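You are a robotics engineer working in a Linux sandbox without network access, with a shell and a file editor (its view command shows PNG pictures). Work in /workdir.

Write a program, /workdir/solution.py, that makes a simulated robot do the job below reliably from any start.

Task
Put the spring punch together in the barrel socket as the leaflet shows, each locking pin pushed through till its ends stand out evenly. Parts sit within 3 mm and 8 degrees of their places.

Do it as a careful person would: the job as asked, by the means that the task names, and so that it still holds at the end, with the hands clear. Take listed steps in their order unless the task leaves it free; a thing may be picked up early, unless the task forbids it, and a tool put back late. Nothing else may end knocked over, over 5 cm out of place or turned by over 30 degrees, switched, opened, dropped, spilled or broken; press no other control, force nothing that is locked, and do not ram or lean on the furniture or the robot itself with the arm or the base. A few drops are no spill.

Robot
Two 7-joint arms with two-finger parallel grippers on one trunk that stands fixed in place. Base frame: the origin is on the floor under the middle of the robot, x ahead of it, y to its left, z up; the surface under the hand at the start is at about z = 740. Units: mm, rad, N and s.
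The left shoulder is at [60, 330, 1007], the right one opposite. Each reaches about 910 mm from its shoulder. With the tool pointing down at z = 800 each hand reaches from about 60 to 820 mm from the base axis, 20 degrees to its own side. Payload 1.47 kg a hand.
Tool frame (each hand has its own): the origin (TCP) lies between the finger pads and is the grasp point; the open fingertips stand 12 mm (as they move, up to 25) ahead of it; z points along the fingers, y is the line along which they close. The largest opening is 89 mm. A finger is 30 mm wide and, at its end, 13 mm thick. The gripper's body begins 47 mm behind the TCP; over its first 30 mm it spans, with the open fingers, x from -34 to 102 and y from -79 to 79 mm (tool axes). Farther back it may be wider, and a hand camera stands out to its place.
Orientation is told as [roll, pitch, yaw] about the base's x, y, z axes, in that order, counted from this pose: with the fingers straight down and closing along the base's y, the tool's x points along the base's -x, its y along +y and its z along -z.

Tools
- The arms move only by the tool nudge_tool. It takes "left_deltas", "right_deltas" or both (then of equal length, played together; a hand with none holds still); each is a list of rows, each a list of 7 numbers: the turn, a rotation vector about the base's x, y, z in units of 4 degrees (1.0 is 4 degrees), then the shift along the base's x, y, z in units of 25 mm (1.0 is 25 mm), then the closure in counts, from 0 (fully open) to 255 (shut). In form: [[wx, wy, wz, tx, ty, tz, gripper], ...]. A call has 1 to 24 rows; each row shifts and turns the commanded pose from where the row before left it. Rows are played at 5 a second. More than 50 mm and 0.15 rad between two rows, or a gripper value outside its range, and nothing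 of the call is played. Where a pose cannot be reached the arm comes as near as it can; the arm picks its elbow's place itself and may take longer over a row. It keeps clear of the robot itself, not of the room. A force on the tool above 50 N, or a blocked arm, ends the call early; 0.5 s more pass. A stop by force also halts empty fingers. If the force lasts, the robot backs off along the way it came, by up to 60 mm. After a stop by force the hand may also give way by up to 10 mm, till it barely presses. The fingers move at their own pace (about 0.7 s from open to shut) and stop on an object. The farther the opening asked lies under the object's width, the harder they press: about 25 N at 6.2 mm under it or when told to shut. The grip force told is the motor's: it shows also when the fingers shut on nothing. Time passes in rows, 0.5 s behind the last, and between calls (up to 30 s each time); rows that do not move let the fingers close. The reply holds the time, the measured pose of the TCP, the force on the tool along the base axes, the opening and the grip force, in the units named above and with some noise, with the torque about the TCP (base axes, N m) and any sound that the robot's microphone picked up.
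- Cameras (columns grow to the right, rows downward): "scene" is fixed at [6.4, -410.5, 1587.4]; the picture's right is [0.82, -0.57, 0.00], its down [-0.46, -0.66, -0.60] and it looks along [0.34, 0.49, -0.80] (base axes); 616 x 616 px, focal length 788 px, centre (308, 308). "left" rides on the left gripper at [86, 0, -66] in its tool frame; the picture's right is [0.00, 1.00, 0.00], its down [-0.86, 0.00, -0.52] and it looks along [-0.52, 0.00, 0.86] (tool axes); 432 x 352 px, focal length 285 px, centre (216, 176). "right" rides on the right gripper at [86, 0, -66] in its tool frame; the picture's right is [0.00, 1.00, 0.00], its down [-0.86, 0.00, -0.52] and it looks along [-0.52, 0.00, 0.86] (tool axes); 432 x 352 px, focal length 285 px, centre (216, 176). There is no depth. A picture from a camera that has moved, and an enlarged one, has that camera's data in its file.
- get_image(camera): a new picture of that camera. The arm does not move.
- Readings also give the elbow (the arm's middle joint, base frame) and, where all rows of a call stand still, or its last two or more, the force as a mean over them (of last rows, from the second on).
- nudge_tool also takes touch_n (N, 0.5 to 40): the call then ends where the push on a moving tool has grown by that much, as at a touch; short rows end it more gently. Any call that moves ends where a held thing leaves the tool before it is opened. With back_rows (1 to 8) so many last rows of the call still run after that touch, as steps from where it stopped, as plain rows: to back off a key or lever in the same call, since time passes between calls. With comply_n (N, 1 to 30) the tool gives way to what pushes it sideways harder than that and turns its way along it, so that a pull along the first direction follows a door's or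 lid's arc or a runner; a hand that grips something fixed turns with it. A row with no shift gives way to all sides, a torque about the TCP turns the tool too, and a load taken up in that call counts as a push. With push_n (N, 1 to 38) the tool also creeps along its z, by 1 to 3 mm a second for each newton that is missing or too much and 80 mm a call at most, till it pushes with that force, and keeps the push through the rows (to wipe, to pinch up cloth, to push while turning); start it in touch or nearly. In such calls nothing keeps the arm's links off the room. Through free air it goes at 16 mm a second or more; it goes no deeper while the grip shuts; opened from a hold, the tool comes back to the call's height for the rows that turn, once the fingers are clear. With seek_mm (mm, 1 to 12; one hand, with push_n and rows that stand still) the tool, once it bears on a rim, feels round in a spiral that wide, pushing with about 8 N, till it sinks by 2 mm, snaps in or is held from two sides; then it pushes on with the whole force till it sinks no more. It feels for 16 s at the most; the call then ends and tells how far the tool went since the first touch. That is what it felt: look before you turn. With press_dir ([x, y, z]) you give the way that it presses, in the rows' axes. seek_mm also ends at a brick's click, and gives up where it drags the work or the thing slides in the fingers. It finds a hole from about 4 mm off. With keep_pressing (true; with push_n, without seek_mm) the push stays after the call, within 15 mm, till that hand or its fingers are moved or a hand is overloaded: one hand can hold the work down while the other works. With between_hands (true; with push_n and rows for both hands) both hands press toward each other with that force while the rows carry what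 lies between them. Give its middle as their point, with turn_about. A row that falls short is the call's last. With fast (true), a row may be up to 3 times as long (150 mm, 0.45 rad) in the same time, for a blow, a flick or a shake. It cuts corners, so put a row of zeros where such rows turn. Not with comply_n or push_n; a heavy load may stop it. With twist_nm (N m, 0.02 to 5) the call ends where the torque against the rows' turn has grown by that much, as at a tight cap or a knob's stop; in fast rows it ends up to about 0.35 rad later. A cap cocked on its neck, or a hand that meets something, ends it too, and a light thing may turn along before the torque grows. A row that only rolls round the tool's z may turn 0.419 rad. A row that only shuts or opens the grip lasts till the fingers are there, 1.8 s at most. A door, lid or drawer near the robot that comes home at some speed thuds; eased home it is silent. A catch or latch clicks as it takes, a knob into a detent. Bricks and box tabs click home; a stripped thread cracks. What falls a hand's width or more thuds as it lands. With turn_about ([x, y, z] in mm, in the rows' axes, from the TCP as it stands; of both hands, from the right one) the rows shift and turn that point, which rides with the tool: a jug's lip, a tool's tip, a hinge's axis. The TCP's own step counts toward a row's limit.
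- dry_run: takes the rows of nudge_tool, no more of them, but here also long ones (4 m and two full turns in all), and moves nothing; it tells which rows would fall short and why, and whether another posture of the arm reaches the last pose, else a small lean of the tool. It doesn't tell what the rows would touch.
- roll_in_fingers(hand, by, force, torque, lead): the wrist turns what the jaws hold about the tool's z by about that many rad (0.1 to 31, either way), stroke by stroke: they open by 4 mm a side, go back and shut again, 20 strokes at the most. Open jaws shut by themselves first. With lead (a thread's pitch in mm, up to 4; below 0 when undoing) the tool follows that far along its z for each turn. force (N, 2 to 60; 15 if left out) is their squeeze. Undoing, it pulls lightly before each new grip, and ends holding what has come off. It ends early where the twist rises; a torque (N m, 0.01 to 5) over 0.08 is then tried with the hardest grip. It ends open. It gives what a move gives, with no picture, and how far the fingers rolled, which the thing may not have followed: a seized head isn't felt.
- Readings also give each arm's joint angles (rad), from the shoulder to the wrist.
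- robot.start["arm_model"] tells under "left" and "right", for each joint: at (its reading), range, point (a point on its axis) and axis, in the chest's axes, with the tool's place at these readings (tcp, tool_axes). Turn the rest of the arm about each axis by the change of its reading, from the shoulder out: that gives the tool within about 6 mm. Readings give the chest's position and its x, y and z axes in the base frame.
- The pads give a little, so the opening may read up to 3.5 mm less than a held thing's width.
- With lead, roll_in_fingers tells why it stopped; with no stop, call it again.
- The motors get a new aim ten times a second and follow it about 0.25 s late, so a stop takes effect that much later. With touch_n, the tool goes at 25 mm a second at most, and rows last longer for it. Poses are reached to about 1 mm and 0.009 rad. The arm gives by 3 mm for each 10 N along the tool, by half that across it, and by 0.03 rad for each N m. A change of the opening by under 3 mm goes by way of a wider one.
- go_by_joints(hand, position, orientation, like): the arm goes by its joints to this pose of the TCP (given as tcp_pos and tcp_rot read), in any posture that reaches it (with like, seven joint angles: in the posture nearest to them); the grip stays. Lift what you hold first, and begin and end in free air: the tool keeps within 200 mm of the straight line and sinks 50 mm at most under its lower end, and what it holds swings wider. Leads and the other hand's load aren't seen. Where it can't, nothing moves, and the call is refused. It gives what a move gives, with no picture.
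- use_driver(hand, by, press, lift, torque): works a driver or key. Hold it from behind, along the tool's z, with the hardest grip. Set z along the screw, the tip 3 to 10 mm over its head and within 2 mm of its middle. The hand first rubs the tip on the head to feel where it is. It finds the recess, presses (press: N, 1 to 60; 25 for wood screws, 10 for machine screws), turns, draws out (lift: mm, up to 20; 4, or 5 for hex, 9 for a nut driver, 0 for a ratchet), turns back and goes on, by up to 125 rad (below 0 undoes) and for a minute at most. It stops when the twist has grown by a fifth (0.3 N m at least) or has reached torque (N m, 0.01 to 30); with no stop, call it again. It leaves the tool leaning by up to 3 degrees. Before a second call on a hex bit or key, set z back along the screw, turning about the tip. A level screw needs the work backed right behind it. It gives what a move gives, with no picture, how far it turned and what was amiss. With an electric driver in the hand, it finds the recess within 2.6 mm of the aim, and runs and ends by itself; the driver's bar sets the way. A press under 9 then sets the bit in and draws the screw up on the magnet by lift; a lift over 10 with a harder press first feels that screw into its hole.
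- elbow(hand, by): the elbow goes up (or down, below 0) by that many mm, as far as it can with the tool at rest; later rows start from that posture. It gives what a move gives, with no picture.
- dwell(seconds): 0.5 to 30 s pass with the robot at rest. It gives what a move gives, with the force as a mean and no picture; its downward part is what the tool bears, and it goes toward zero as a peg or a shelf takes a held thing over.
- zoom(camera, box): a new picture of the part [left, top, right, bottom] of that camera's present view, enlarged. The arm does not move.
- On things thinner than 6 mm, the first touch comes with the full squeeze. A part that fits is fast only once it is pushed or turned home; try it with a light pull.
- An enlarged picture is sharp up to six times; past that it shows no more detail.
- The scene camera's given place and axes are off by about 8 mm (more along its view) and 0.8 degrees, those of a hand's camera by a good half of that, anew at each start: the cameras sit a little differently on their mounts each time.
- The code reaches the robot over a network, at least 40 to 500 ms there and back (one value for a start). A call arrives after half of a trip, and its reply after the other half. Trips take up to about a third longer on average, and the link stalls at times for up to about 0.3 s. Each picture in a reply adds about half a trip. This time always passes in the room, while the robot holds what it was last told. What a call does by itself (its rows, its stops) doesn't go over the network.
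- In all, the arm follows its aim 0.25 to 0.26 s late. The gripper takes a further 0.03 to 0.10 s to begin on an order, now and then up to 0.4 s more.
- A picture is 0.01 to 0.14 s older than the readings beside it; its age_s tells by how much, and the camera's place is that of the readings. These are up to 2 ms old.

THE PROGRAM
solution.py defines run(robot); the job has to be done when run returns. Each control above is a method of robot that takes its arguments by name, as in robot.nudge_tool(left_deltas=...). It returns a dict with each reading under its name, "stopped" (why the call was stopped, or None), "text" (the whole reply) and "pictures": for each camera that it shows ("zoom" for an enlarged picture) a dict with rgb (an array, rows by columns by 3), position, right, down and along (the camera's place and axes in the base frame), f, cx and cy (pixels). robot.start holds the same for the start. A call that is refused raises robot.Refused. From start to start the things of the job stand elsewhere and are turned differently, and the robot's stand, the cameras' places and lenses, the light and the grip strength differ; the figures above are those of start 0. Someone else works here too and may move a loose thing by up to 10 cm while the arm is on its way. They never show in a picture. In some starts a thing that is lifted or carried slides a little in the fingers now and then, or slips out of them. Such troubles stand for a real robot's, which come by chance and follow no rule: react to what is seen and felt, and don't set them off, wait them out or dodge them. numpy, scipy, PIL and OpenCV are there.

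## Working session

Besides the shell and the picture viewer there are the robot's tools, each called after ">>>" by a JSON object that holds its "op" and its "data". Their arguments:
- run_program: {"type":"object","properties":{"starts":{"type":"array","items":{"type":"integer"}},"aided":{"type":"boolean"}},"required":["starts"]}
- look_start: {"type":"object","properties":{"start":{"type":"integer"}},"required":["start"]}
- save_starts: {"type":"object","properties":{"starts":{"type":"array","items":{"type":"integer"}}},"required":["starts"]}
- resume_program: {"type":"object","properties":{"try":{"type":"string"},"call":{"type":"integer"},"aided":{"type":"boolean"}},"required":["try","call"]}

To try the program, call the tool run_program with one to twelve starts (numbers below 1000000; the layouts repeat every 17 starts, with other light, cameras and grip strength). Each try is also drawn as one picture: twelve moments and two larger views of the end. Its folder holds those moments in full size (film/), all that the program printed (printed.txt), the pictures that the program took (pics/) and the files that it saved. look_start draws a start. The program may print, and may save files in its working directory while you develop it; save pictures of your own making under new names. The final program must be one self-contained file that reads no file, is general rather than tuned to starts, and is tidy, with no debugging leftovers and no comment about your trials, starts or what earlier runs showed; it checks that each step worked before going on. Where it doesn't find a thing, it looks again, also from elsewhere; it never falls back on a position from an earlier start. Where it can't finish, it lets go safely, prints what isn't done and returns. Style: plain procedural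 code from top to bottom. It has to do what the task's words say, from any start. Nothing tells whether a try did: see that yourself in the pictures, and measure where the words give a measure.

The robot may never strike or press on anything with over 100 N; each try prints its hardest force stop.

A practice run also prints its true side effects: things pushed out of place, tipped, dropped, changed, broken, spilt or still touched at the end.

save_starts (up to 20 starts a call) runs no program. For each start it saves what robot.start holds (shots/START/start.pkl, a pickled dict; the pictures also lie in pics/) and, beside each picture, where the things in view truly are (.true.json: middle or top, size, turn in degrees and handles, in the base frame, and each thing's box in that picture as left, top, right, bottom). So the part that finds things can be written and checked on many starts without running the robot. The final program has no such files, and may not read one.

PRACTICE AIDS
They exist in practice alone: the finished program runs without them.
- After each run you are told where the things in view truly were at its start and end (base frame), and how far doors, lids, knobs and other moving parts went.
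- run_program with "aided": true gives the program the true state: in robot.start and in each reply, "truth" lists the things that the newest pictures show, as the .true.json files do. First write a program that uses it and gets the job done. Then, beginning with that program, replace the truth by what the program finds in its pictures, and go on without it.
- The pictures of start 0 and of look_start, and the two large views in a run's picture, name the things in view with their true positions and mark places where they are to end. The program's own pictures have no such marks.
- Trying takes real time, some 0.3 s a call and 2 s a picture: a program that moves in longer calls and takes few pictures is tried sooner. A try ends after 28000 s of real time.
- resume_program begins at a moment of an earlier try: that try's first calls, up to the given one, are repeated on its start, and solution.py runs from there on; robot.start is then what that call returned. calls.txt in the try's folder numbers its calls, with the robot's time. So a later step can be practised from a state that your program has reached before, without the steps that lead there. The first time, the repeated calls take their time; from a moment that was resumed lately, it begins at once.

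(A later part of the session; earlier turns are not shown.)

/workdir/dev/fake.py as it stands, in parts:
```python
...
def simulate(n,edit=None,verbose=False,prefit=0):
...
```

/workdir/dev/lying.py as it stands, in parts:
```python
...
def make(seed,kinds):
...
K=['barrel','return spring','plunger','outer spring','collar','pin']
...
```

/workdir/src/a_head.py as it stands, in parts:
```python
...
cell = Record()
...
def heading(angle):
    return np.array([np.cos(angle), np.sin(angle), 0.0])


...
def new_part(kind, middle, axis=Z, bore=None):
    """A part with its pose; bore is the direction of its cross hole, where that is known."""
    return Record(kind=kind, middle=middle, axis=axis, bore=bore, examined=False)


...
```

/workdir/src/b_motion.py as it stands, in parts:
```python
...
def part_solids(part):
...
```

```bash
cd /workdir && cat src/e_act.py
```

```text
# ---------------------------------------------------------------- taking hold

# How far from its top a part is gripped where it stands, and where it lies; how much of a pin is gripped.
GRIP_DEPTH = {"barrel": 36, "return spring": 14, "plunger": 36, "outer spring": 30, "collar": 7}
LYING_GRIP = {"barrel": 36, "return spring": 7, "plunger": 48, "outer spring": 13, "collar": 4}
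PIN_BITE = 8.0
YAWS = np.arange(24) * np.pi / 12


def in_tool(part, place, axes):
    return moved(part, axes.T, -place @ axes)


def in_room(hand):
    """Where the part in this hand is now."""
    place, axes = pose_now(hand)
    return moved(cell.held[hand], axes, place)


def height_of(part):
    return part_points(part)[:, 2].max()


def ways_up(part):
    """The part as it is and, where both its ends are alike, turned end for end."""
    return [part] if part.kind in DRILLED else [part, new_part(part.kind, part.middle, -part.axis)]


def corner_grip(point, height, yaw, pitch):
    """A pitched grip that holds a point so high over the ground with the lowest corner of the pads."""
    axes = tool_axes(yaw, pitch)
    corner = point - (height - 0.6) * Z + height * (1 / np.tan(pitch) - np.tan(pitch)) / 2 * heading(yaw)
    return corner - axes @ [-16, 0, 25], axes


def grips(part, to_fit):
    """Ways to take a part, to fit it or only to move it: the part as it is meant, TCP, tool axes and a cost."""
    radius, length = SIZE[part.kind]
    for way in ways_up(part):
        bearing = azimuth(way.axis)
        if way.axis[2] > 0.7 and part.kind != "pin":
            for pitch in (0.0, 0.3, 0.55, 0.85):
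                for yaw in YAWS:
                    axes = tool_axes(yaw, pitch)
                    place = top_of(way) - GRIP_DEPTH[part.kind] * Z - 25 * axes[:, 2]
                    if part.kind == "collar" and pitch:
                        place = corner_grip(top_of(way) - 4 * Z, 4, yaw, pitch)[0]
                    lean = turn(swing(Z, way.axis))
                    place, axes = top_of(way) + lean @ (place - top_of(way)), lean @ axes
                    askew = 0 if way.bore is None else way.bore @ axes[:, 1]
                    yield way, place, axes, 4 * pitch + 15 * abs(axes[2, 1]) + 12 * askew ** 2
        elif way.axis[2] > -0.7:
            if part.kind == "pin":
                axes = turn(swing(heading(bearing), way.axis)) @ tool_axes(bearing + np.pi)
                yield way, way.middle - axes @ [16 + length / 2 - PIN_BITE, 0, 25.4 - radius], axes, 0.0
            else:
                for pitch in (0.8, 0.95, 0.6):
                    point = top_of(way) - LYING_GRIP[part.kind] * way.axis
                    yield way, *corner_grip(point, radius - 0.7, bearing, pitch), 5 * abs(pitch - 0.8)
            if not to_fit:
                for along in {"plunger": (18,), "pin": (0, 14)}.get(part.kind, (0,)):
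                    point = way.middle + along * way.axis
                    for yaw in (bearing, bearing + np.pi):
                        yield way, point + (25.6 - radius) * Z, tool_axes(yaw), 0.5
                        for pitch in (0.45, 0.8, 1.0):
                            yield way, *corner_grip(point, radius, yaw, pitch), 1 + 2 * pitch


def opening_for(part):
    return 2 * SIZE[part.kind][0] + (9 if part.kind == "pin" else 14)


def grip_room(hand, part, place, axes):
    """The least clearance of a grip, where the fingers may come close to what the part rests on."""
    others = obstacles([part])
    fingers = place + finger_points(opening_for(part)) @ axes.T
    fingers = fingers[fingers[:, 2] > part_points(part)[:, 2].min() + 3]
    return min(room_at(hand, place, axes, obstacles()) - 3, gap(fingers + 3 * Z, others))


def choose_grip(parts, hands, goals):
    """The best part, hand and grip with which one of the goals, if any are given, can be reached; or None."""
    options = [(cost + strain(hand, place, axes), part, way, hand, place, axes)
               for part in parts for way, place, axes, cost in grips(part, goals is not None) for hand in hands]
    best, least = None, np.inf
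    for cost, part, way, hand, place, axes in sorted(options, key=lambda option: option[0]):
        if cost >= least:
            break
        room = grip_room(hand, part, place, axes)
        cost += max(0, 9 - room) ** 2 / 6
        if room < 0.5 or cost >= least or room_at(hand, place + 70 * Z, axes, obstacles()) < 3:
            continue
        if goals is None or choose_goal(hand, goals(in_tool(way, place, axes)), [part]) is not None:
            best, least = Record(part=part, way=way, hand=hand, place=place, axes=axes), cost
    return best


def choose_goal(hand, goals, without=(), routed=False):
    """The least awkward goal (TCP, tool axes, way in, cost) that is in reach and clear, or None."""
    solids, others = obstacles(without), obstacles([*without, *cell.fitted])
    best, least = None, np.inf
    for cost, place, axes, way in sorted(((cost + strain(hand, place, axes), place, axes, way)
                                          for place, axes, way, cost in goals), key=lambda option: option[0]):
        if cost >= least:
            break
        room = min(room_at(hand, place, axes, solids), room_at(hand, place - way, axes, solids),
                   gap(place + finger_points(36) @ axes.T + 2 * Z, others))
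        cost += max(0, 12 - room) ** 2 / 12
        if room > 3 and cost < least and not (routed and find_route(hand, place - way, axes, 8) is None):
            best, least = (place, axes, way), cost
    return best


def go_before(hand, goals):
    """Take the hand to where the way into the best of these goals begins; gives that goal."""
    goal = choose_goal(hand, goals, routed=cell.held[hand] is not None)
    if goal is None:
        raise NoWay("the %s hand cannot get to its goal" % hand)
    place, axes, way = goal
    travel(hand, place - way, axes)
    settle(hand, place - way, axes, tolerance=1.5)
    cell.retreat[hand] = place - way
    return place, axes


def lies_on_another(part):
    return any(gap(part_points(other), part_solids(part)) < -1 for other in cell.loose
               if other.middle[2] < part.middle[2])


def take(kind, goals):
    """Pick up a part of this kind so that it can be brought to one of its goals; gives the hand.

    A barrel that lies is first stood up, for its cross hole to be seen; a part that lies on another is laid flat."""
    for _ in range(4):
        parts = [part for part in cell.loose if part.kind == kind]
        if not parts:
            raise Setback("the %s is not to be seen" % kind)
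        for part in parts:
            examine(part)
        upset = kind == "barrel" and not stands(parts[0])
        wanted = (lambda held: rest_poses(held, Z)) if upset else goals
        grip = choose_grip([part for part in parts if not lies_on_another(part)], HANDS, wanted)
        if grip is None:
            move_aside(parts, wanted)
            continue
        pick_up(grip, wanted)
        if not upset:
            return grip.hand
        put_down(grip.hand, Z, goals)
    raise Setback("no way to take the " + kind)


def move_aside(parts, goals):
    """Move one of these parts to where a grip that suits the goals is possible, or else what hems it in."""
    grip = choose_grip(parts, HANDS, None)
    if grip is None:
        grip, goals = choose_grip(hindrances(parts), HANDS, None), None
    if grip is None:
        raise Setback("no way to take the " + parts[0].kind)
    examine(grip.part)
    pick_up(grip, None)
    put_down(grip.hand, in_room(grip.hand).axis, goals)


def hindrances(parts):
    """The loose parts without which one of these could be taken."""
    everything, found = cell.loose, []
    for other in everything:
        if other.kind not in ("plunger", "return spring", parts[0].kind):
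            cell.loose = [part for part in everything if part is not other]
            found += [other] * (choose_grip(parts, HANDS, None) is not None)
    cell.loose = everything
    return found


def hemmed_in(part):
    """Whether the punch, once it stands in the socket, will keep the hands from this part."""
    cell.fitted = [new_part(kind, on_axis(level)) for kind, level in STEPS if kind != "pin"]
    grip = choose_grip([part], HANDS, goals_for(part.kind, SEATED[part.kind]))
    cramped = grip is None or grip_room(grip.hand, part, grip.place, grip.axes) < 3
    cell.fitted = []
    return cramped


def make_room():
    """Move away the small parts that lie too close to the socket."""
    if cell.attempt:
        survey()
    for _ in range(5):
        parts = [part for part in cell.loose if part.kind in ("pin", "collar", "outer spring")
                 and np.linalg.norm(part.middle - cell.socket) < 110 and hemmed_in(part)]
        if not parts:
            return
        examine(parts[0])
        move_aside(parts[:1], goals_for(parts[0].kind, SEATED[parts[0].kind]))


def free_spots():
    """Places on the bench with room all round, the handiest first."""
    spots = cell.socket + [(x, y, 0) for x in np.arange(-100, 201, 30) for y in np.arange(-300, 301, 30)]
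    spots = spots[inland(spots) >= 60]
    room = np.min([distance_to(solid, spots + level * Z) for solid in obstacles() for level in (5, 60, 140)], axis=0)
    room = np.minimum(room, np.linalg.norm(spots - cell.socket, axis=1) - 60)
    cost = np.linalg.norm(spots - [max(cell.socket[0], 420), 0, cell.bench], axis=1) - 6 * np.minimum(room, 80)
    return spots[np.argsort(cost)][:15]


def rest_poses(held, axis, spots=None):
    """Goals that set the held part down, upright or lying as this direction of its axis says."""
    upright = abs(axis[2]) > 0.7
    level = turn(swing(DOWN @ held.axis, Z if upright else heading(azimuth(DOWN @ held.axis)))) @ DOWN
    height = SIZE[held.kind][1] / 2 if upright else SIZE[held.kind][0]
    return [(spot + height * Z - turn(yaw * Z) @ level @ held.middle, turn(yaw * Z) @ level, -30 * Z, 0.0)
            for spot in (free_spots()[:4] if spots is None else spots) for yaw in YAWS[::3]]


def put_down(hand, axis, goals):
    """Set the held part down on a free spot, from which it can be taken to one of the goals, if any are given."""
    held = cell.held[hand]
    for spot in free_spots():
        for option in sorted(rest_poses(held, axis, [spot]), key=lambda option: strain(hand, *option[:2])):
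            part = moved(held, option[1], option[0])
            if choose_goal(hand, [option], routed=True) is None:
                continue
            if goals is None or choose_grip([part], HANDS, goals) is not None:
                set_down(hand, *go_before(hand, [option]))
                return
    raise Setback("no free spot for the " + held.kind)


def set_down(hand, place, axes):
    """Lower the hand to about this pose till the part is borne, and let go of it."""
    if not creep(hand, place + 8 * Z, axes, (place[2] + 8 - pose_now(hand)[0][2]) * Z, 25, 4):
        creep(hand, place - 6 * Z, axes, -14 * Z, 14, 1.5)
    part = in_room(hand)
    cell.loose.append(grounded(part, 6))
    let_go(hand, max(height_of(part) + 50 - pose_now(hand)[0][2], 25) * Z)


def put_back(hand):
    """Set the held part down where it was taken or, if there is no way there, under the hand."""
    place, axes = cell.origin[hand]
    try:
        travel(hand, place + 65 * Z, axes, margin=4)
    except NoWay:
        place, axes = pose_now(hand)
        place = place - (part_points(in_room(hand))[:, 2].min() - cell.bench) * Z
    set_down(hand, place, axes)


def pick_up(grip, goals):
    """Look at the part once more from over the grip, take hold of it and lift it clear."""
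    hand, part, kind = grip.hand, grip.part, grip.part.kind
    above = height_of(part) - grip.place[2] + 40
    set_opening(hand, max(opening_for(part), 40))
    travel(hand, grip.place + (above + 25) * Z, grip.axes, afresh=True)
    for _ in range(3):
        if np.linalg.norm(turn_vector(grip.axes @ cell.aim[hand][1].T)) > 0.2:
            travel(hand, grip.place + above * Z, grip.axes, margin=5)
        settle(hand, grip.place + above * Z, grip.axes, tolerance=3)
        last_look(hand, part)
        grip = choose_grip([part], [hand], goals)
        if grip is None:
            raise Setback("no way to take the " + kind)
        if np.linalg.norm(turn_vector(grip.axes @ cell.aim[hand][1].T)) < 0.2:
            break
    set_opening(hand, opening_for(part))
    settle(hand, grip.place + above * Z, grip.axes, tolerance=1.2)
    cell.retreat[hand] = grip.place + above * Z
    flat = kind == "collar" or not stands(part)
    if not creep(hand, grip.place + 4 * Z, grip.axes, -(above - 4) * Z, 18, 6):
        creep(hand, grip.place - flat * 1.5 * Z, grip.axes, -4 * Z, 6, 1.5)
    if pose_now(hand)[0][2] > grip.place[2] + 2.5:
        raise Setback("the fingers came down on something at the " + kind)
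    set_opening(hand, 0)
    if not has_grip(hand, kind):
        raise Setback("the fingers missed the " + kind)
    cell.origin[hand] = pose_now(hand)
    held = cell.held[hand] = in_tool(grip.way, *cell.origin[hand])
    held.middle[1] = held.axis[1] = 0
    held.sag = seeming_sag(hand) if is_tall(part) else None
    cell.loose = [other for other in cell.loose if other is not part]
    lift = max(cell.bench + 62 - part_points(part)[:, 2].min(), 20) if stands(part) and kind in IN_STAND else 20
    slide(hand, cell.aim[hand][0] + lift * Z, pace=8)
    cell.retreat[hand] = None
    check_hold(hand)


def seeming_sag(hand):
    """How much lower than it should be the camera shows the top of the upright part in the hand."""
    part = in_room(hand)
    view = take_view(hand, *aim_at(part))
    return max(np.arange(-6, 34.0), key=lambda sag: mean_strength(
        part_outline(moved(part, np.eye(3), -sag * Z), view.place), view, 0.6))


def check_hold(hand):
    """Allow for it if an upright barrel or plunger has slid down between the fingers."""
    held = cell.held[hand]
    if held.sag is not None:
        slid = seeming_sag(hand) - held.sag
        if slid > 2:
            held.middle = held.middle - slid * held.axis


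def let_go(hand, away):
    """Open the fingers a little and draw the hand back."""
    held, cell.held[hand] = cell.held[hand], None
    set_opening(hand, opening_for(held) - 2)
    slide(hand, cell.aim[hand][0] + away, pace=10)
```

```bash
cd /workdir && cat src/f_fit.py src/g_run.py; cat build.sh py
```

```text
# ---------------------------------------------------------------- fitting the upright parts

# The height over the bench of a part's middle where it meets the rim of what takes it.
MEETS = {"barrel": 72.5, "return spring": 119, "plunger": 121, "outer spring": 177, "collar": 162}

# Where a part does not go in at once, it is tried at these offsets (mm, mm) and turns (rad).
TRIALS = ([(0, 0, 0)] + [(*(1.4 * heading(step * np.pi / 3))[:2], 0) for step in (0, 3, 1, 4, 2, 5)]
          + [(0, 0, 0.09), (0, 0, -0.09)]
          + [(*(2.6 * heading(step * np.pi / 3 + 0.5))[:2], 0.04 * (-1) ** step) for step in range(6)])


def on_axis(level):
    """The point of the punch's axis at this height over the bench, by the socket and the tops that were seen."""
    x, y, z = np.transpose([cell.socket] + [top_of(part) for part in cell.fitted if part.kind in DRILLED])
    return np.array([np.interp(cell.bench + level, z, x), np.interp(cell.bench + level, z, y), cell.bench + level])


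def level_of(part):
    return part.middle[2] - cell.bench


def goals_for(kind, level):
    """What gives the goals of a held part of this kind whose place is at this height."""
    return (lambda held: pin_poses(held, level)) if kind == "pin" else seat_poses


def release_level(held):
    """Where a part is let go: in its place, but for the return spring, which the fingers cannot follow down."""
    if held.kind != "return spring":
        return SEATED[held.kind]
    return 96 - max(((finger_points(10) - held.middle) @ held.axis).min(), -12)


def seat_poses(held):
    """Goals that hold a part upright over its place, with its cross hole, if known, along the plate."""
    level = release_level(held)
    way = (level - MEETS[held.kind] - 25 - POINT_LENGTH * (held.kind == "plunger")) * Z
    upright = turn(swing(DOWN @ held.axis, Z)) @ DOWN
    yaws = YAWS if held.bore is None else cell.line - azimuth(upright @ held.bore) + np.array([0, np.pi])
    return [(on_axis(level) - turn(yaw * Z) @ upright @ held.middle, turn(yaw * Z) @ upright, way, 0.0) for yaw in yaws]


def lower_in(hand, axes, mouth):
    """Lower the held part through this mouth till it touches something. True if it has gone in."""
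    held = cell.held[hand]
    rim, seat = MEETS[held.kind], release_level(held)

    def place_at(level):
        return np.array([*mouth[:2], cell.bench + level]) - axes @ held.middle
    now = level_of(in_room(hand))
    settle(hand, place_at(now), axes, tolerance=1.5 if now > rim + 7 else 0.7)
    for level, stride, pace, force in ((rim + 3, 14, 4, 4), (rim - 5, 2.7, 1.3, 6), (seat + 3, 14, 3.5, 6),
                                       (seat - 2, 5, 1.5, 3)):
        if creep(hand, place_at(level), axes, (level - now) * Z, stride, pace, force) if level < now else False:
            return level_of(in_room(hand)) < rim - min(15, SIZE[held.kind][1] + 1)
        if level > rim and now > rim + 7:
            settle(hand, place_at(level), axes, tolerance=0.7)
        now = min(now, level)
    return True


def fit_upright(part):
    """Fetch a part of this kind and lower it into this part's place."""
    hand = take(part.kind, seat_poses)
    axes = go_before(hand, seat_poses(cell.held[hand]))[1]
    check_hold(hand)
    mouth = on_axis(MEETS[part.kind])
    for x, y, spin in TRIALS:
        if lower_in(hand, turn(spin * Z) @ axes, mouth + [x, y, 0]):
            break
        slide(hand, cell.aim[hand][0] + 5 * Z, pace=5)
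    else:
        raise Setback("the %s does not go in" % part.kind)
    cell.fitted.append(part)
    let_go(hand, max(max(map(height_of, cell.fitted)) + 55 - cell.aim[hand][0][2], 20) * Z)


def bore_light():
    """How light it is down the barrel, where the dark coils of the return spring are to lie."""
    view = look_round(on_axis(80), 60, [[tool_axes(yaw, CAMERA_LEAN) for yaw in YAWS[::6]]], 150)[0]
    rings = np.array([arc_edge("light", on_axis(62), Z, X, radius)[1] for radius in (6, 7, 8)])
    return likeness(sample(view.tones, project(view, rings)), "light").mean()


def is_in_place(part):
    """Whether the cameras show this part in the punch; if so, its pose is corrected."""
    if part.kind == "pin":
        return find_pin(part)
    if part.kind == "return spring":
        return bore_light() < cell.empty_bore - 0.35
    views = close_views(part)
    found = refit(part, views, (1.5, 1.5, 2), (0, 0, 0), (5, 3, 1.5))
    if seen(found, views) < 0.12 or np.linalg.norm(found.middle - part.middle) > 4.5:
        return False
    if part.kind in DRILLED:
        part.middle = refit(part, views, (1.5, 1.5, 0), (0, 0, 0), (4, 2, 1.2)).middle
        part.bore = find_bore(part, views)
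    return True


def confirm(part):
    if not is_in_place(part):
        raise Setback("the %s is not in its place" % part.kind)


def line_up(plunger):
    """Turn the plunger till its slot and its hole run along the socket's plate, as the barrel's holes do."""
    for _ in range(4):
        error = 0.5 if plunger.bore is None else wrap(azimuth(plunger.bore) - cell.line, np.pi)
        if abs(error) < 0.075:
            return
        twist(plunger, -error)
        confirm(plunger)
    raise Setback("the plunger does not line up")


def hand_for(goals_of):
    """A hand that can reach one of the goals which this gives for it; best the one that is already out."""
    for hand in sorted(HANDS, key=is_parked):
        if choose_goal(hand, goals_of(hand)) is not None:
            return hand
    raise NoWay("neither hand gets to the punch")


def twist(part, angle):
    """Grip the top of a fitted part and turn it by this angle."""
    place = top_of(part) + 4 * Z

    def goals_of(hand):
        return [(place, tool_axes(yaw), -40 * Z, 0.0) for yaw in YAWS
                if all(room_at(hand, place, tool_axes(yaw + share * angle), obstacles()) > 8 for share in (0.5, 1))
                and abs(posture_for(hand, place, tool_axes(yaw + angle / 2))[6]) < 2.9 - abs(angle) / 2]
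    hand = hand_for(goals_of)
    axes = go_before(hand, goals_of(hand))[1]
    set_opening(hand, opening_for(part))
    if creep(hand, place, axes, -40 * Z, 20, 8):
        raise Setback("the fingers came down on the " + part.kind)
    settle(hand, place, axes)
    # The joints' play is taken up before the fingers shut.
    slide(hand, place, turn(np.sign(angle) * 0.02 * Z) @ axes)
    set_opening(hand, 0)
    cell.aim[hand] = place, axes = pose_now(hand)
    slide(hand, place, turn(angle * Z) @ axes)
    set_opening(hand, opening_for(part))
    slide(hand, place + 45 * Z, pace=10)


# ---------------------------------------------------------------- fitting the pins

# A pin that is being pushed lies so against the side of the shut fingertips.
PUSHER = new_part("pin", np.array([35.0, 0, 21]), X)


def is_lower(level):
    return level < SEATED["outer spring"]


def host_radius(level):
    """The radius of what the pin at this height goes through."""
    return SIZE["barrel" if is_lower(level) else "plunger"][0]


def pin_poses(held, level, signs=(1, -1)):
    """Goals that hold a pin in its place; at the lower pin the hand has to lean clear of the plunger."""
    goals = []
    for direction in np.outer(signs, heading(cell.line)):
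        flat = tool_axes(azimuth(direction) + np.pi)
        for roll in (0.95, -0.95, 1.1, -1.1) if is_lower(level) else (0.0, 0.5, -0.5):
            axes = turn(roll * direction) @ turn(swing(flat @ held.axis, direction)) @ flat
            goals.append((on_axis(level) - axes @ held.middle, axes, 46 * direction, 2 * abs(roll)))
    return goals


def fit_pin(pin):
    """Fetch a pin, feel it into the cross hole at this pin's place, let go and push it through."""
    level = level_of(pin)
    hand = take("pin", goals_for("pin", level))
    place, axes = go_before(hand, pin_poses(cell.held[hand], level))
    direction, radius = axes @ cell.held[hand].axis, host_radius(level)
    for across, up, _ in [trial for trial in TRIALS if trial[2] == 0 or trial[0] != 0]:
        offset = across * np.cross(Z, direction) + up * Z
        mouth = place + offset - (radius + SIZE["pin"][1] / 2) * direction
        settle(hand, mouth - 7 * direction, axes, tolerance=1.5)
        if not creep(hand, mouth - 2 * direction, axes, 5 * direction, 5, 2.5):
            settle(hand, mouth - 2 * direction, axes, tolerance=0.6)
            if not creep(hand, mouth + 7 * direction, axes, 9 * direction, 3, 1.0):
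                creep(hand, mouth + (radius + 15) * direction, axes, (radius + 8) * direction, 6, 1.5, force=4)
        depth = (pose_now(hand)[0] - mouth) @ direction
        if depth > (2 * radius - 1.5 if is_lower(level) else 12):
            break
        slide(hand, cell.aim[hand][0] - (max(depth, 0) + 6) * direction, pace=4)
    else:
        raise Setback("the pin does not go in")
    cell.fitted.append(pin)
    let_go(hand, -22 * direction)
    push_pin(hand, on_axis(level) + offset - axes @ PUSHER.middle, axes, direction)


def push_pin(hand, place, axes, direction):
    """Push a pin with the side of the shut fingertips till the hand is at this place, and draw back."""
    make_fist(hand)
    way = ((place - pose_now(hand)[0]) @ direction) * direction
    settle(hand, place - way, axes, tolerance=1.5)
    creep(hand, place, axes, way, 4, 1.5, force=8)
    slide(hand, cell.aim[hand][0] - 16 * direction, pace=8)


def stub_outlines(level, excess, eye):
    """For each end that shows of a pin that lies by excess off the middle: its two flanks and its end."""
    outlines = []
    for side in (1, -1):
        out, reach = side * heading(cell.line), SIZE["pin"][1] / 2 + side * excess - CHAMFER["pin"]
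        if reach > host_radius(level) + 1.5:
            outlines.append(rod_outline("steel", on_axis(level) + reach * out,
                                        on_axis(level) + (host_radius(level) + 1) * out, 3, eye, True)[:3])
    return outlines


def find_pin(pin):
    """Whether a pin's ends show at its cross hole; if so, its middle is put where they tell."""
    level = level_of(pin)
    views = look_round(on_axis(level), 95, [[tool_axes(cell.line + side)] for side in (-np.pi / 2, np.pi / 2)], 190)

    def strength(excess):
        return np.mean([sum(mean_strength(stub[2:], view, 0.5) for stub in stub_outlines(level, excess, view.place))
                        for view in views])
    excesses = np.arange(-24, 24.1, 0.25)
    strengths = np.array([strength(excess) for excess in excesses])
    best = excesses[strengths.argmax()]
    excess = excesses[(strengths > 0.9 * strengths.max()) & (abs(excesses - best) < 2)].mean()
    if support(lambda view: sum(stub_outlines(level, excess, view.place), []), views) < 0.1:
        return False
    pin.middle = on_axis(level) + excess * heading(cell.line)
    return True


def even_out(pin):
    """Push the end that stands out farther, till both stand out evenly."""
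    level, overshoot = level_of(pin), 0.0
    for tolerance in (1.5, 1.5, 1.7, 2.0, 2.4):
        excess = (pin.middle - on_axis(level)) @ heading(cell.line)
        if abs(excess) < tolerance:
            return
        direction = -np.sign(excess) * heading(cell.line)
        goals = [(place, axes, (abs(excess) + 12) * direction, cost)
                 for place, axes, _, cost in pin_poses(PUSHER, level, [-np.sign(excess)])]
        hand = hand_for(lambda hand: goals)
        make_fist(hand)
        place, axes = go_before(hand, goals)
        push_pin(hand, place - overshoot * direction, axes, direction)
        confirm(pin)
        overshoot = np.clip(overshoot + 0.7 * (pin.middle - on_axis(level)) @ direction, -3, 3)
    raise Setback("the pin does not stand out evenly")


# ---------------------------------------------------------------- the job

def begin(robot):
    start = robot.start
    cell.robot, cell.reading = robot, start
    cell.chest = np.array([0.0, 0.0, start["chest position"][2]])
    cell.model = {hand: {key: np.array(value, float) for key, value in start["arm_model"][hand].items()}
                  for hand in HANDS}
    cell.focal = {hand: start["pictures"][hand]["f"] for hand in HANDS}
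    cell.aim = {hand: pose_now(hand) for hand in HANDS}
    cell.closure = dict.fromkeys(HANDS, 0.0)
    cell.held, cell.origin, cell.retreat = (dict.fromkeys(HANDS) for _ in range(3))
    cell.bench, cell.overviews, cell.attempt = 740.0, 0, 0
    cell.loose, cell.fitted, cell.missed = [], [], []
    cell.fixtures = {"robot": [rod(shoulder(hand) - 270 * Z, shoulder(hand) + 70 * Z, 70) for hand in HANDS]
                     + [rod(np.array([-95.0, 0, 740]), np.array([-95.0, 0, 1600]), 40)]}


def clear_hands():
    """Draw the hands back from whatever they were doing, put down what they hold, and park them."""
    rest(1.0)
    for hand in HANDS:
        cell.aim[hand] = pose_now(hand)
        if cell.held[hand] is not None and not has_grip(hand, cell.held[hand].kind):
            cell.held[hand] = None
        if cell.held[hand] is None and cell.closure[hand] == SHUT:
            set_opening(hand, grip_width(hand) + 10)
        if cell.retreat[hand] is not None:
            slide(hand, cell.retreat[hand], pace=6, touch_n=12)
        if cell.held[hand] is not None:
            put_back(hand)
        park(hand)


def do_step(number):
    """Do one of the leaflet's steps and check it; after a setback, first see how things stand."""
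    kind, level = STEPS[number]
    del cell.fitted[number:]
    part = new_part(kind, on_axis(level), heading(cell.line) if kind == "pin" else Z)
    if cell.attempt:
        cell.fitted.append(part)
        if not is_in_place(part):
            cell.fitted.pop()
            survey()
    if len(cell.fitted) == number:
        (fit_pin if kind == "pin" else fit_upright)(part)
        confirm(part)
    if kind == "barrel":
        cell.empty_bore = bore_light()
    elif kind == "plunger":
        line_up(part)
    elif kind == "pin":
        even_out(part)


def check_lower_pin():
    """See that the later steps have left the lower pin as it was."""
    pin = next(part for part in cell.fitted if part.kind == "pin")
    confirm(pin)
    even_out(pin)


def persist(task, *arguments):
    """Carry out a task, anew after each setback. True once it is done."""
    for cell.attempt in range(8):
        try:
            if cell.attempt:
                clear_hands()
            task(*arguments)
            return True
        except (Setback, cell.robot.Refused) as setback:
            print("Setback:", setback)
    return False


def run(robot):
    begin(robot)
    tasks = ([("park the hands", clear_hands), ("find the socket and the parts", get_bearings),
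              ("make room round the socket", make_room)]
             + [("fit the %s (step %d)" % (kind, number + 1), do_step, number) for number, (kind, _) in enumerate(STEPS)]
             + [("check the lower pin", check_lower_pin)])
    while tasks and persist(*tasks[0][1:]):
        tasks.pop(0)
    persist(clear_hands)
    print("Not done: " + "; ".join(task[0] for task in tasks) if tasks else "The punch is assembled.")
cd /workdir; ./mk.sh solution.py a_head b_motion c_cam d_fit d_stock e_act f_fit g_run $1
#!/bin/bash
OMP_NUM_THREADS=1 OPENBLAS_NUM_THREADS=1 PYTHONPATH=$PYTHONPATH:/workdir/dev timeout ${T:-560} python3 "$@"
```

```bash
cd /workdir && cat src/z_dev.py dev/lying.py dev/fake.py
```

```text
# ================================================================ DEV: records and comparisons with the truth
import pickle, time, traceback, sys
np.set_printoptions(precision=1, suppress=True, linewidth=200)
NAMES = {"drilled barrel": "barrel", "return spring": "return spring", "pointed plunger": "plunger",
         "locking pin": "pin", "outer spring": "outer spring", "brass collar": "collar"}
DEV = Record(n=0, truth=[], calls=0, log=None, scores=[], t0=time.process_time())
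_G = globals()


def log(*a):
    if DEV.log is None: DEV.log = open("log.txt", "w")
    print("[%d t%.0f v%d]" % (DEV.calls, cell.reading["time_s"], DEV.n), *a, file=DEV.log, flush=True)


class Spy:
    def __init__(self, robot):
        self.r, self.start, self.Refused = robot, robot.start, robot.Refused
    def __getattr__(self, name):
        def call(**kw):
            r = getattr(self.r, name)(**kw)
            DEV.calls += 1
            if r.get("truth") is not None: DEV.truth = r["truth"]
            if r.get("stopped") and "as much as was asked" not in r["stopped"]: log("   STOP", r["stopped"][:110])
            for l in r["text"].split("\n"):
                if any(w in l.lower() for w in ("sound", "heard", "thud", "click", "short")): log("   NOTE", l[:200])
            return r
        return call


def versus(part):
    c = [t for t in DEV.truth if NAMES.get(t["name"]) == part.kind]
    if not c: return "%s at %s (no truth)" % (part.kind, part.middle)
    t = min(c, key=lambda t: np.linalg.norm(part.middle - t["centre"]))
    s = "%s at %s err %s tilt %.0f/%s" % (part.kind, part.middle, part.middle - t["centre"], np.degrees(np.arccos(min(1, abs(part.axis[2])))), t["tilt"])
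    if part.bore is not None: s += " bore err %.1f" % np.degrees(wrap(azimuth(part.bore) - np.radians(t["yaw"]), np.pi))
    if part.kind == "pin": s += " yaw err %.1f" % np.degrees(wrap(azimuth(part.axis) - np.radians(t["yaw"]), np.pi))
    elif not stands(part): s += " yaw err %.1f" % np.degrees(wrap(azimuth(part.axis) - np.radians(t["yaw"] - 90)))
    return s


def after(name):
    def deco(f):
        inner = _G[name]
        def outer(*a, **k):
            try:
                r = inner(*a, **k)
            except Setback as e:
                if name in ("examine", "last_look"): log("  ", name, "FAILED", versus(a[-1]), DEV.scores[-1:], getattr(DEV, "ms", 0))
                raise
            f(r, *a, **k)
            return r
        _G[name] = outer
    return deco


@after("take_view")
def _(view, hand, target, width):
    DEV.n += 1
    f = sys._getframe(); names = []
    while f: names.append(f.f_code.co_name); f = f.f_back
    tag = next((n for n in names if n in ("overview", "examine", "last_look", "seeming_sag", "bore_light", "find_pin", "is_in_place", "get_bearings")), "view")
    d = {k: v for k, v in vars(view).items() if k not in ("tones", "hidden")}
    d["rgb"] = cv2.imencode(".png", view.rgb, [cv2.IMWRITE_PNG_COMPRESSION, 1])[1]
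    d.update(tag=tag, truth=DEV.truth, held=cell.held[hand] and dict(vars(cell.held[hand])), call=DEV.calls, target=target,
             socket=getattr(cell, "socket", None), line=getattr(cell, "line", None), corner=cell.corner, mount=dict(cell.mount),
             fitted=[dict(vars(p)) for p in cell.fitted], loose=[dict(vars(p)) for p in cell.loose])
    pickle.dump(d, open("v%03d_%s.pkl" % (DEV.n, tag.replace("_", "")), "wb"))
    if tag == "overview":
        DEV.all = getattr(DEV, "all", {}); DEV.all.update({(t["name"], tuple(t["centre"])): t for t in DEV.truth})


@after("support")
def _(r, *a, **k): DEV.scores = DEV.scores[-3:] + [round(float(r), 2)]
@after("mean_strength")
def _(r, *a, **k): DEV.ms = round(float(r), 2)
@after("seen")
def _(r, *a, **k): DEV.seen = round(float(r), 2)
@after("find_part")
def _(r, views, kind):
    DEV.truth = list(DEV.all.values())
    log("   stock", kind + " NONE" if r is None else versus(r), r and "%.2f" % seen(r, views))
@after("take_stock")
def _(r, views): log("  stock done", r, len(views), list(cell.fixtures), "cpu %.0f" % (time.process_time() - DEV.t0))
@after("survey")
def _(r): DEV.all = {}
@after("get_bearings")
def _(r): DEV.all = {}; dump()
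@after("calibrate")
def _(r, views, give, reaches): log("  calibrate", len(views), "%.2f" % r, cell.socket, "%.2f" % np.degrees(cell.line), *[(m * [1, 1, 1, 1e3, 1e3, 1e3]) for m in cell.mount.values()])
@after("examine")
def _(r, part): log("   examine", versus(part), DEV.seen)
@after("last_look")
def _(r, hand, part): log("   last look", hand, versus(part), DEV.ms)
@after("seeming_sag")
def _(r, hand): log("   sag", r, versus(in_room(hand)))
@after("pick_up")
def _(r, grip, goals): log("   picked", grip.hand, grip.part.kind, cell.held[grip.hand].middle, cell.held[grip.hand].axis * 57.3, "yaw %.0f" % np.degrees(yaw_and_tilt(pose_now(grip.hand)[1])[0]), "w", grip_width(grip.hand))
@after("set_down")
def _(r, hand, place, axes): log("   set down", cell.loose[-1].kind, cell.loose[-1].middle)
@after("creep")
def _(r, hand, place, *a, **k):
    if r: log("    touch", "short by", place - pose_now(hand)[0], cell.reading[hand + "_force"], cell.held[hand] and in_room(hand).middle)
@after("lower_in")
def _(r, hand, axes, mouth): log("   lower_in", r, mouth, in_room(hand).middle)
@after("bore_light")
def _(r): log("   bore light %.2f" % r)
@after("is_in_place")
def _(r, part): log("  in place", r, versus(part), DEV.seen, DEV.scores[-1:], "off axis", part.middle - on_axis(level_of(part)))
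@after("twist")
def _(r, part, angle): log("   twisted %.0f" % np.degrees(angle))


def dump():
    pickle.dump({k: v for k, v in vars(cell).items() if k not in ("robot", "reading", "inland")}, open("cell_%03d.pkl" % DEV.calls, "wb"))


_persist = persist
def persist(task, *arguments):
    def wrapped(*a):
        log("==", task.__name__, *[STEPS[n][0] for n in a], "again" * bool(cell.attempt), "cpu %.0f" % (time.process_time() - DEV.t0))
        dump()
        try:
            return task(*a)
        except Exception as e:
            log("SETBACK" if isinstance(e, Setback) else "ERROR " + traceback.format_exc(), e, "|", " < ".join(f.name for f in traceback.extract_tb(e.__traceback__)[::-1] if f.name not in ("outer", "wrapped")))
            dump()
            raise
    return _persist(wrapped, *arguments)


DROPS = 0
_play, _dropped = play, set()
def play(hand, poses, **options):
    """practice only: let parts fall on the way to the socket"""
    held = cell.held[hand]
    if DROPS and held is not None and sys._getframe(1).f_code.co_name == "travel" and len(poses) > 2 and sys._getframe(3).f_code.co_name.startswith("fit_") and len(cell.fitted) not in _dropped:
        _dropped.add(len(cell.fitted))
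        rng = np.random.default_rng(int(cell.reading["time_s"] * 10))
        if rng.random() < DROPS:
            k = int(rng.uniform(0.1, 0.85) * len(poses)) + 1
            rows, (place, axes) = [], cell.aim[hand]
            for i, (p, A) in enumerate(poses[:k + 1]):
                rows.append([*(turn_vector(A @ axes.T) / np.radians(4)), *((p - place) / 25), 255 if i < k - 1 else (88.9 - 2 * SIZE[held.kind][0] - 8) / 0.35]); place, axes = p, A
            for f in range(0, len(rows), 24): cell.reading = cell.robot.nudge_tool(**{hand + "_deltas": np.array(rows[f:f + 24]).tolist()})
            log("   DROP", held.kind, in_room(hand).middle)
            rest(1.5); cell.aim[hand] = pose_now(hand); cell.held[hand] = None; cell.closure[hand] = rows[-1][6]
            raise Setback("dropped on purpose: " + held.kind)
    return _play(hand, poses, **options)


_run = run
def run(robot):
    _run(Spy(robot))
    log("end", "cpu %.0f" % (time.process_time() - DEV.t0))
from fake import *
import io,contextlib
def make(seed,kinds):
    def edit(g,W,socket):
        rng=np.random.default_rng(seed); n=seed%17
        T=things(n); S=[g.block_on(socket,g.Y,g.PLATE)]
        for t in T:
            c=np.array([*t['centre'][:2],740.]); a=g.heading(np.radians(t['yaw']))
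            if t['name']=='pin rest': S.append(g.block_on(c,np.cross(g.Z,a),g.REST))
            if t['name']=='plunger stand': S.append(g.block_on(c,a,g.STAND))
            if t['name']=='leaflet': S.append(g.block_on(c,a,(420,200,50)))
        for p in W:
            if p.kind in kinds:
                old=p.middle.copy()
                for _ in range(999):
                    s=rng.uniform(.1,.9); p.middle=old*s+socket*(1-s)+rng.normal(size=3)*35; p.middle[2]=740+g.SIZE[p.kind][0]
                    p.axis=g.heading(rng.uniform(0,6.28)); p.bore=None
                    if p.middle[0]>socket[0]-95 and g.gap(g.part_points(p),S+[s for q in W if q is not p for s in g.part_solids(q)])>1: break
                print('  lay',p.kind,(p.middle-socket)[:2].round(),np.degrees(g.azimuth(p.axis)).round())
    return edit
K=['barrel','return spring','plunger','outer spring','collar','pin']
for seed in range(int(sys.argv[1]),int(sys.argv[2])):
    b=io.StringIO()
    with contextlib.redirect_stdout(b): simulate(seed%17,make(seed,[K[seed%6]] if len(sys.argv)<4 else sys.argv[3:]))
    o=b.getvalue().split('\n'); ok='assembled' in b.getvalue() and 'Setback' not in b.getvalue()
    print(seed,'OK' if ok else 'BAD','; '.join(l.strip()[:130] for l in o if l.strip().startswith(('lay','set down','Setback','Not done','FAKE'))or ' < ' in l)[:520],flush=True)
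"""kinematic stand-in of the robot for planner tests: ./py dev/fake.py layouts   (perception is stubbed by the truth)"""
import sys,pickle,json,glob,os,numpy as np,time,cv2
sys.path.insert(0,'/workdir/dev'); from lay import things
np.set_printoptions(precision=1,suppress=True,linewidth=200)
PARTS='a_head b_motion c_cam d_fit d_stock e_act f_fit g_run'.split()
NAMES = {"drilled barrel": "barrel", "return spring": "return spring", "pointed plunger": "plunger","locking pin": "pin", "outer spring": "outer spring", "brass collar": "collar"}
def simulate(n,edit=None,verbose=False,prefit=0):
    os.chdir('/workdir'); G={}
    for p in PARTS: exec(compile(open(f'/workdir/src/{p}.py').read(),f'/workdir/src/{p}.py','exec'),G)
    g=type('g',(),{k:staticmethod(v) if callable(v) else v for k,v in G.items() if k[0]!='_'}); cell=G['cell']; Z=g.Z
    d=pickle.load(open(f'shots/{n}/start.pkl','rb')); d['arm_model']=eval(open('runs/002_start1/printed.txt').read().split('\n')[1])
    T=[t for t in things(n) if abs(t['centre'][1])<480]; W=[]
    for t in T:
        if t['name'] in NAMES:
            kind=NAMES[t['name']]; yaw,tilt=np.radians([t['yaw'],t['tilt']])
            axis=g.heading(yaw) if kind=='pin' else g.heading(yaw-np.pi/2)*np.sin(tilt)+Z*np.cos(tilt)
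            if kind=='collar' and t['tilt']>8: axis=g.heading(np.radians(-68))*np.sin(tilt)+Z*np.cos(tilt)
            p=g.grounded.__call__ if 0 else g.new_part(kind,np.array(t['centre'],float),axis,g.heading(yaw) if kind in g.DRILLED and tilt<.5 else None)
            if not any(q.kind==kind and np.linalg.norm(q.middle-p.middle)<3 for q in W): W.append(p)
    c=np.array([t for t in T if t['name']=='pin rest'][0]['centre'],float); socket=np.array([c[0]-9.7,c[1]+150.4,740])
    if edit: edit(g,W,socket)
    count=dict(calls=0,pics=0,nolook=0)
    class R:
        class Refused(Exception): pass
        start=d
        def __init__(s): s.r={k:v for k,v in d.items() if k!='pictures'}; s.r['text']=''; s.cmd={}; s.hold={}
        def pic(s,key):
            count['pics']+=1; return {'pictures':{key:dict(rgb=np.zeros((2,2,3),np.uint8),f=285,cx=216,cy=176)}}
        def get_image(s,camera): return s.pic(camera)
        def zoom(s,camera,box): assert 0<=box[0]<box[2]<=432 and 0<=box[1]<box[3]<=352,box; return s.pic('zoom')
        def dwell(s,seconds): s.r['time_s']+=seconds+.3; count['calls']+=1; return dict(s.r)
        def go_by_joints(s,hand,position,orientation,like):
            s.r[hand+'_joint angles']=like; s.cmd.pop(hand,None); s.r['time_s']+=3; count['calls']+=1; return dict(s.r)
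        def nudge_tool(s,**kw):
            count['calls']+=1
            h='left' if 'left_deltas' in kw else 'right'; q=np.array(s.r[h+'_joint angles'])
            if h not in s.cmd: s.cmd[h]=G['arm_chain'](h,q)[2:]
            p,A=s.cmd[h]; stop=None
            for row in kw[h+'_deltas']:
                assert np.linalg.norm(row[:3])*np.radians(4)<=.15 and np.linalg.norm(row[3:6])<=2,row
                if 'touch_n' in kw and h in s.hold and row[5]<0:
                    low=g.part_points(g.moved(s.hold[h][1],A,p))[:,2].min()
                    if low+row[5]*25<740: row=list(row); row[5]=(740-low)/25; stop='as much as was asked'
                p=p+np.array(row[3:6])*25; A=G['turn'](np.array(row[:3])*np.radians(4))@A
                q2=G['solve_arm'](h,p,A,q)
                if not G['within_limits'](h,q2,0): print('  FAKE: short',h,p,q2)
                if q2 is not None: q=q2
                s.r['time_s']+=.2
                if stop: break
            s.r['time_s']+=.9
            s.cmd[h]=(p,A); s.r[h+'_joint angles']=q.tolist(); w=max(0,88.9-.35*row[6])
            if row[6]<255:
                if h in s.hold:
                    t=s.hold.pop(h)[0]; u=g.grounded(t,8); t.middle,t.axis=u.middle,u.axis
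                    if g.is_tall(t) and t.bore is None: t.bore=g.heading(1.)
            elif h not in s.hold and s.r[h+'_grip_width']>1:
                for t in sorted(W,key=lambda t:-g.SIZE[t.kind][0]):
                    k=g.in_tool(t,p,A)
                    if min(g.distance_to(so,np.array([[x,0,z] for x in(-15,-12,0,12) for z in (15,22,24)])).min() for so in g.part_solids(k))<1:
                        s.hold[h]=(t,k); break
            if h in s.hold:
                t,k=s.hold[h]; w=2*g.SIZE[k.kind][0]; u=g.moved(k,A,p); t.middle,t.axis,t.bore=u.middle,u.axis,u.bore
            s.r[h+'_grip_width']=w; s.r['stopped']=stop
            return dict(s.r)
    def nearest(part): return min((q for q in W if q.kind==part.kind),key=lambda q:np.linalg.norm(q.middle-part.middle))
    def take_stock(views):
        cell.inland=np.maximum(0,np.arange(g.PLAN_SIZE[0])+cell.corner[0]-(socket[0]-105))[:,None]*np.ones(g.PLAN_SIZE[1])
        for t in T:
            c=np.array([*t['centre'][:2],740.]); a=g.heading(np.radians(t['yaw']))
            if t['name']=='pin rest': a=np.cross(Z,a); cell.fixtures['rest']=[g.block_on(c,a,g.REST),g.block_on(c,a,(72,18,24))]
            if t['name']=='plunger stand': cell.fixtures['stand']=[g.block_on(c,a,g.STAND),g.block_on(c+60*a,a,(56,64,50))]
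            if t['name']=='leaflet':
                foot=c-96*np.cross(Z,a); up=134*np.cross(Z,a)+265*Z; axes=np.column_stack([a,np.cross(g.unit(up),a),g.unit(up)])
                cell.fixtures['leaflet']=[g.box(foot+up/2+40*axes[:,1],axes,(430,84,np.linalg.norm(up)+10))]
        cell.loose=[g.grounded(g.new_part(p.kind,p.middle.copy(),p.axis),3) for p in W if np.linalg.norm((p.middle-socket)[:2])>12]
        if verbose: print('  views',len(views))
        return True
    def examine(part):
        if not part.examined:
            if len(G['close_views'](part))<3: print('  few views',part.kind)
            q=nearest(part); part.bore=q.bore if g.is_tall(part) else None; part.examined=True
    def is_in_place(part):
        q=nearest(part)
        if part.kind=='pin':
            if len(G['look_round'](g.on_axis(g.level_of(part)),95,[[g.tool_axes(cell.line+s)] for s in(-np.pi/2,np.pi/2)],190))<2: print('  few pin views')
            if np.linalg.norm((q.middle-socket)[:2])<14 and q.middle[2]>800 and abs(q.middle[2]-part.middle[2])<5:
                e=getattr(q,'e',3.); q.e=0; part.middle=g.on_axis(g.level_of(part))+e*g.Y; return True
            return False
        if part.kind!='return spring' and len(G['close_views'](part))<3: print('  few views fitted',part.kind)
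        part.bore=q.bore
        return np.linalg.norm((q.middle-socket)[:2])<5
    def calibrate(views,give,reaches):
        if verbose or give==4 and len(views)<8: print('  cal views',len(views))
        return 1
    G.update(develop=lambda v:v,take_stock=take_stock,examine=examine,is_in_place=is_in_place,calibrate=calibrate,find_bench=lambda v:0,
             find_fixture=lambda views,*a:(socket,g.Y),last_look=lambda h,p:G['take_view'](h,*g.aim_at(p)),seeming_sag=lambda h:0,
             bore_light=lambda:len(G['look_round'](g.on_axis(80),60,[[g.tool_axes(y,g.CAMERA_LEAN) for y in g.YAWS[::6]]],150)))
    def spy(name,f):
        inner=G[name]
        def outer(*a,**k): r=inner(*a,**k); f(r,*a); return r
        G[name]=outer
    spy('overview',lambda r,m:len(r)<12 and print('  overview',len(r)))
    if verbose: spy('pick_up',lambda r,grip,goals:print('  picked',grip.hand,grip.part.kind,cell.held[grip.hand].middle,cell.held[grip.hand].axis))
    spy('set_down',lambda r,*a:print('  set down',cell.loose[-1].kind,cell.loose[-1].middle-socket))
    inner_persist=G['persist']
    def persist(task,*a):
        def w(*a):
            try: task(*a)
            except g.Setback as e:
                import traceback; print('   ',' < '.join(f.name for f in traceback.extract_tb(e.__traceback__)[::-1]),[ (h,g.pose_now(h)[0],np.degrees(g.yaw_and_tilt(g.pose_now(h)[1])[0]).round(),np.array(g.joints_now(h))) for h in g.HANDS if not g.is_parked(h)]); raise
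        return inner_persist(w,*a)
    G['persist']=persist
    t=time.time(); r=R(); print('#### layout',n); G['run'](r); print('  cpu',round(time.time()-t),'t',round(r.r['time_s']),count,flush=True)
    return G
if __name__=='__main__':
    for n in map(int,sys.argv[1:]): simulate(n,verbose=len(sys.argv)==2)
```

```bash
cd /workdir && cat > dev/lying2.py <<'E'
"""draw top view of lying cases: ./py dev/lying2.py seeds"""
from fake import *
import io,contextlib
src=open('/workdir/dev/lying.py').read().split("for seed in")[0]; exec(src)
tiles=[]
for seed in map(int,sys.argv[1:]):
    keep={}
    e=make(seed,[K[seed%6]])
    def edit(g,W,socket):
        e(g,W,socket); keep.update(g=g,W=[g.new_part(p.kind,p.middle.copy(),p.axis.copy()) for p in W],socket=socket)
    b=io.StringIO()
    with contextlib.redirect_stdout(b): G=simulate(seed%17,edit)
    g=keep['g']; cell=G['cell']; s=keep['socket']
    im=np.full((450,600,3),255,np.uint8)
    def px(p): return np.column_stack([300-(p[:,1]-s[1])*1.2,300-(p[:,0]-s[0])*1.2]).astype(np.int32)
    def draw(so,col):
        rim=np.array([g.heading(a) for a in np.arange(16)*np.pi/8]); rim=rim if so.round else np.sign(rim[2::4].round(3))
        c=so.middle+(np.vstack([rim+g.Z,rim-g.Z])*so.half)@so.axes.T
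        cv2.polylines(im,[cv2.convexHull(px(c))],True,col,1)
    for n in ('socket','rest','stand','leaflet'):
        for so in cell.fixtures.get(n,[]): draw(so,(0,0,0))
    for p in keep['W']:
        for so in g.part_solids(p): draw(so,(0,0,255) if p.kind==K[seed%6] else (255,0,0))
    ok='assembled' in b.getvalue()
    cv2.putText(im,'%d %s %s'%(seed,K[seed%6],ok),(5,20),0,.7,(0,0,0),2); tiles.append(im)
while len(tiles)%3: tiles.append(np.zeros_like(tiles[0]))
cv2.imwrite('/workdir/pics/lying.png',np.vstack([np.hstack(tiles[i:i+3]) for i in range(0,len(tiles),3)]))
E
time T=570 ./py dev/lying2.py 1 25 31 14 20 32 4 52 6 57 37 38
```

```text
real	2m58.386s
user	2m58.169s
sys	0m0.117s
```

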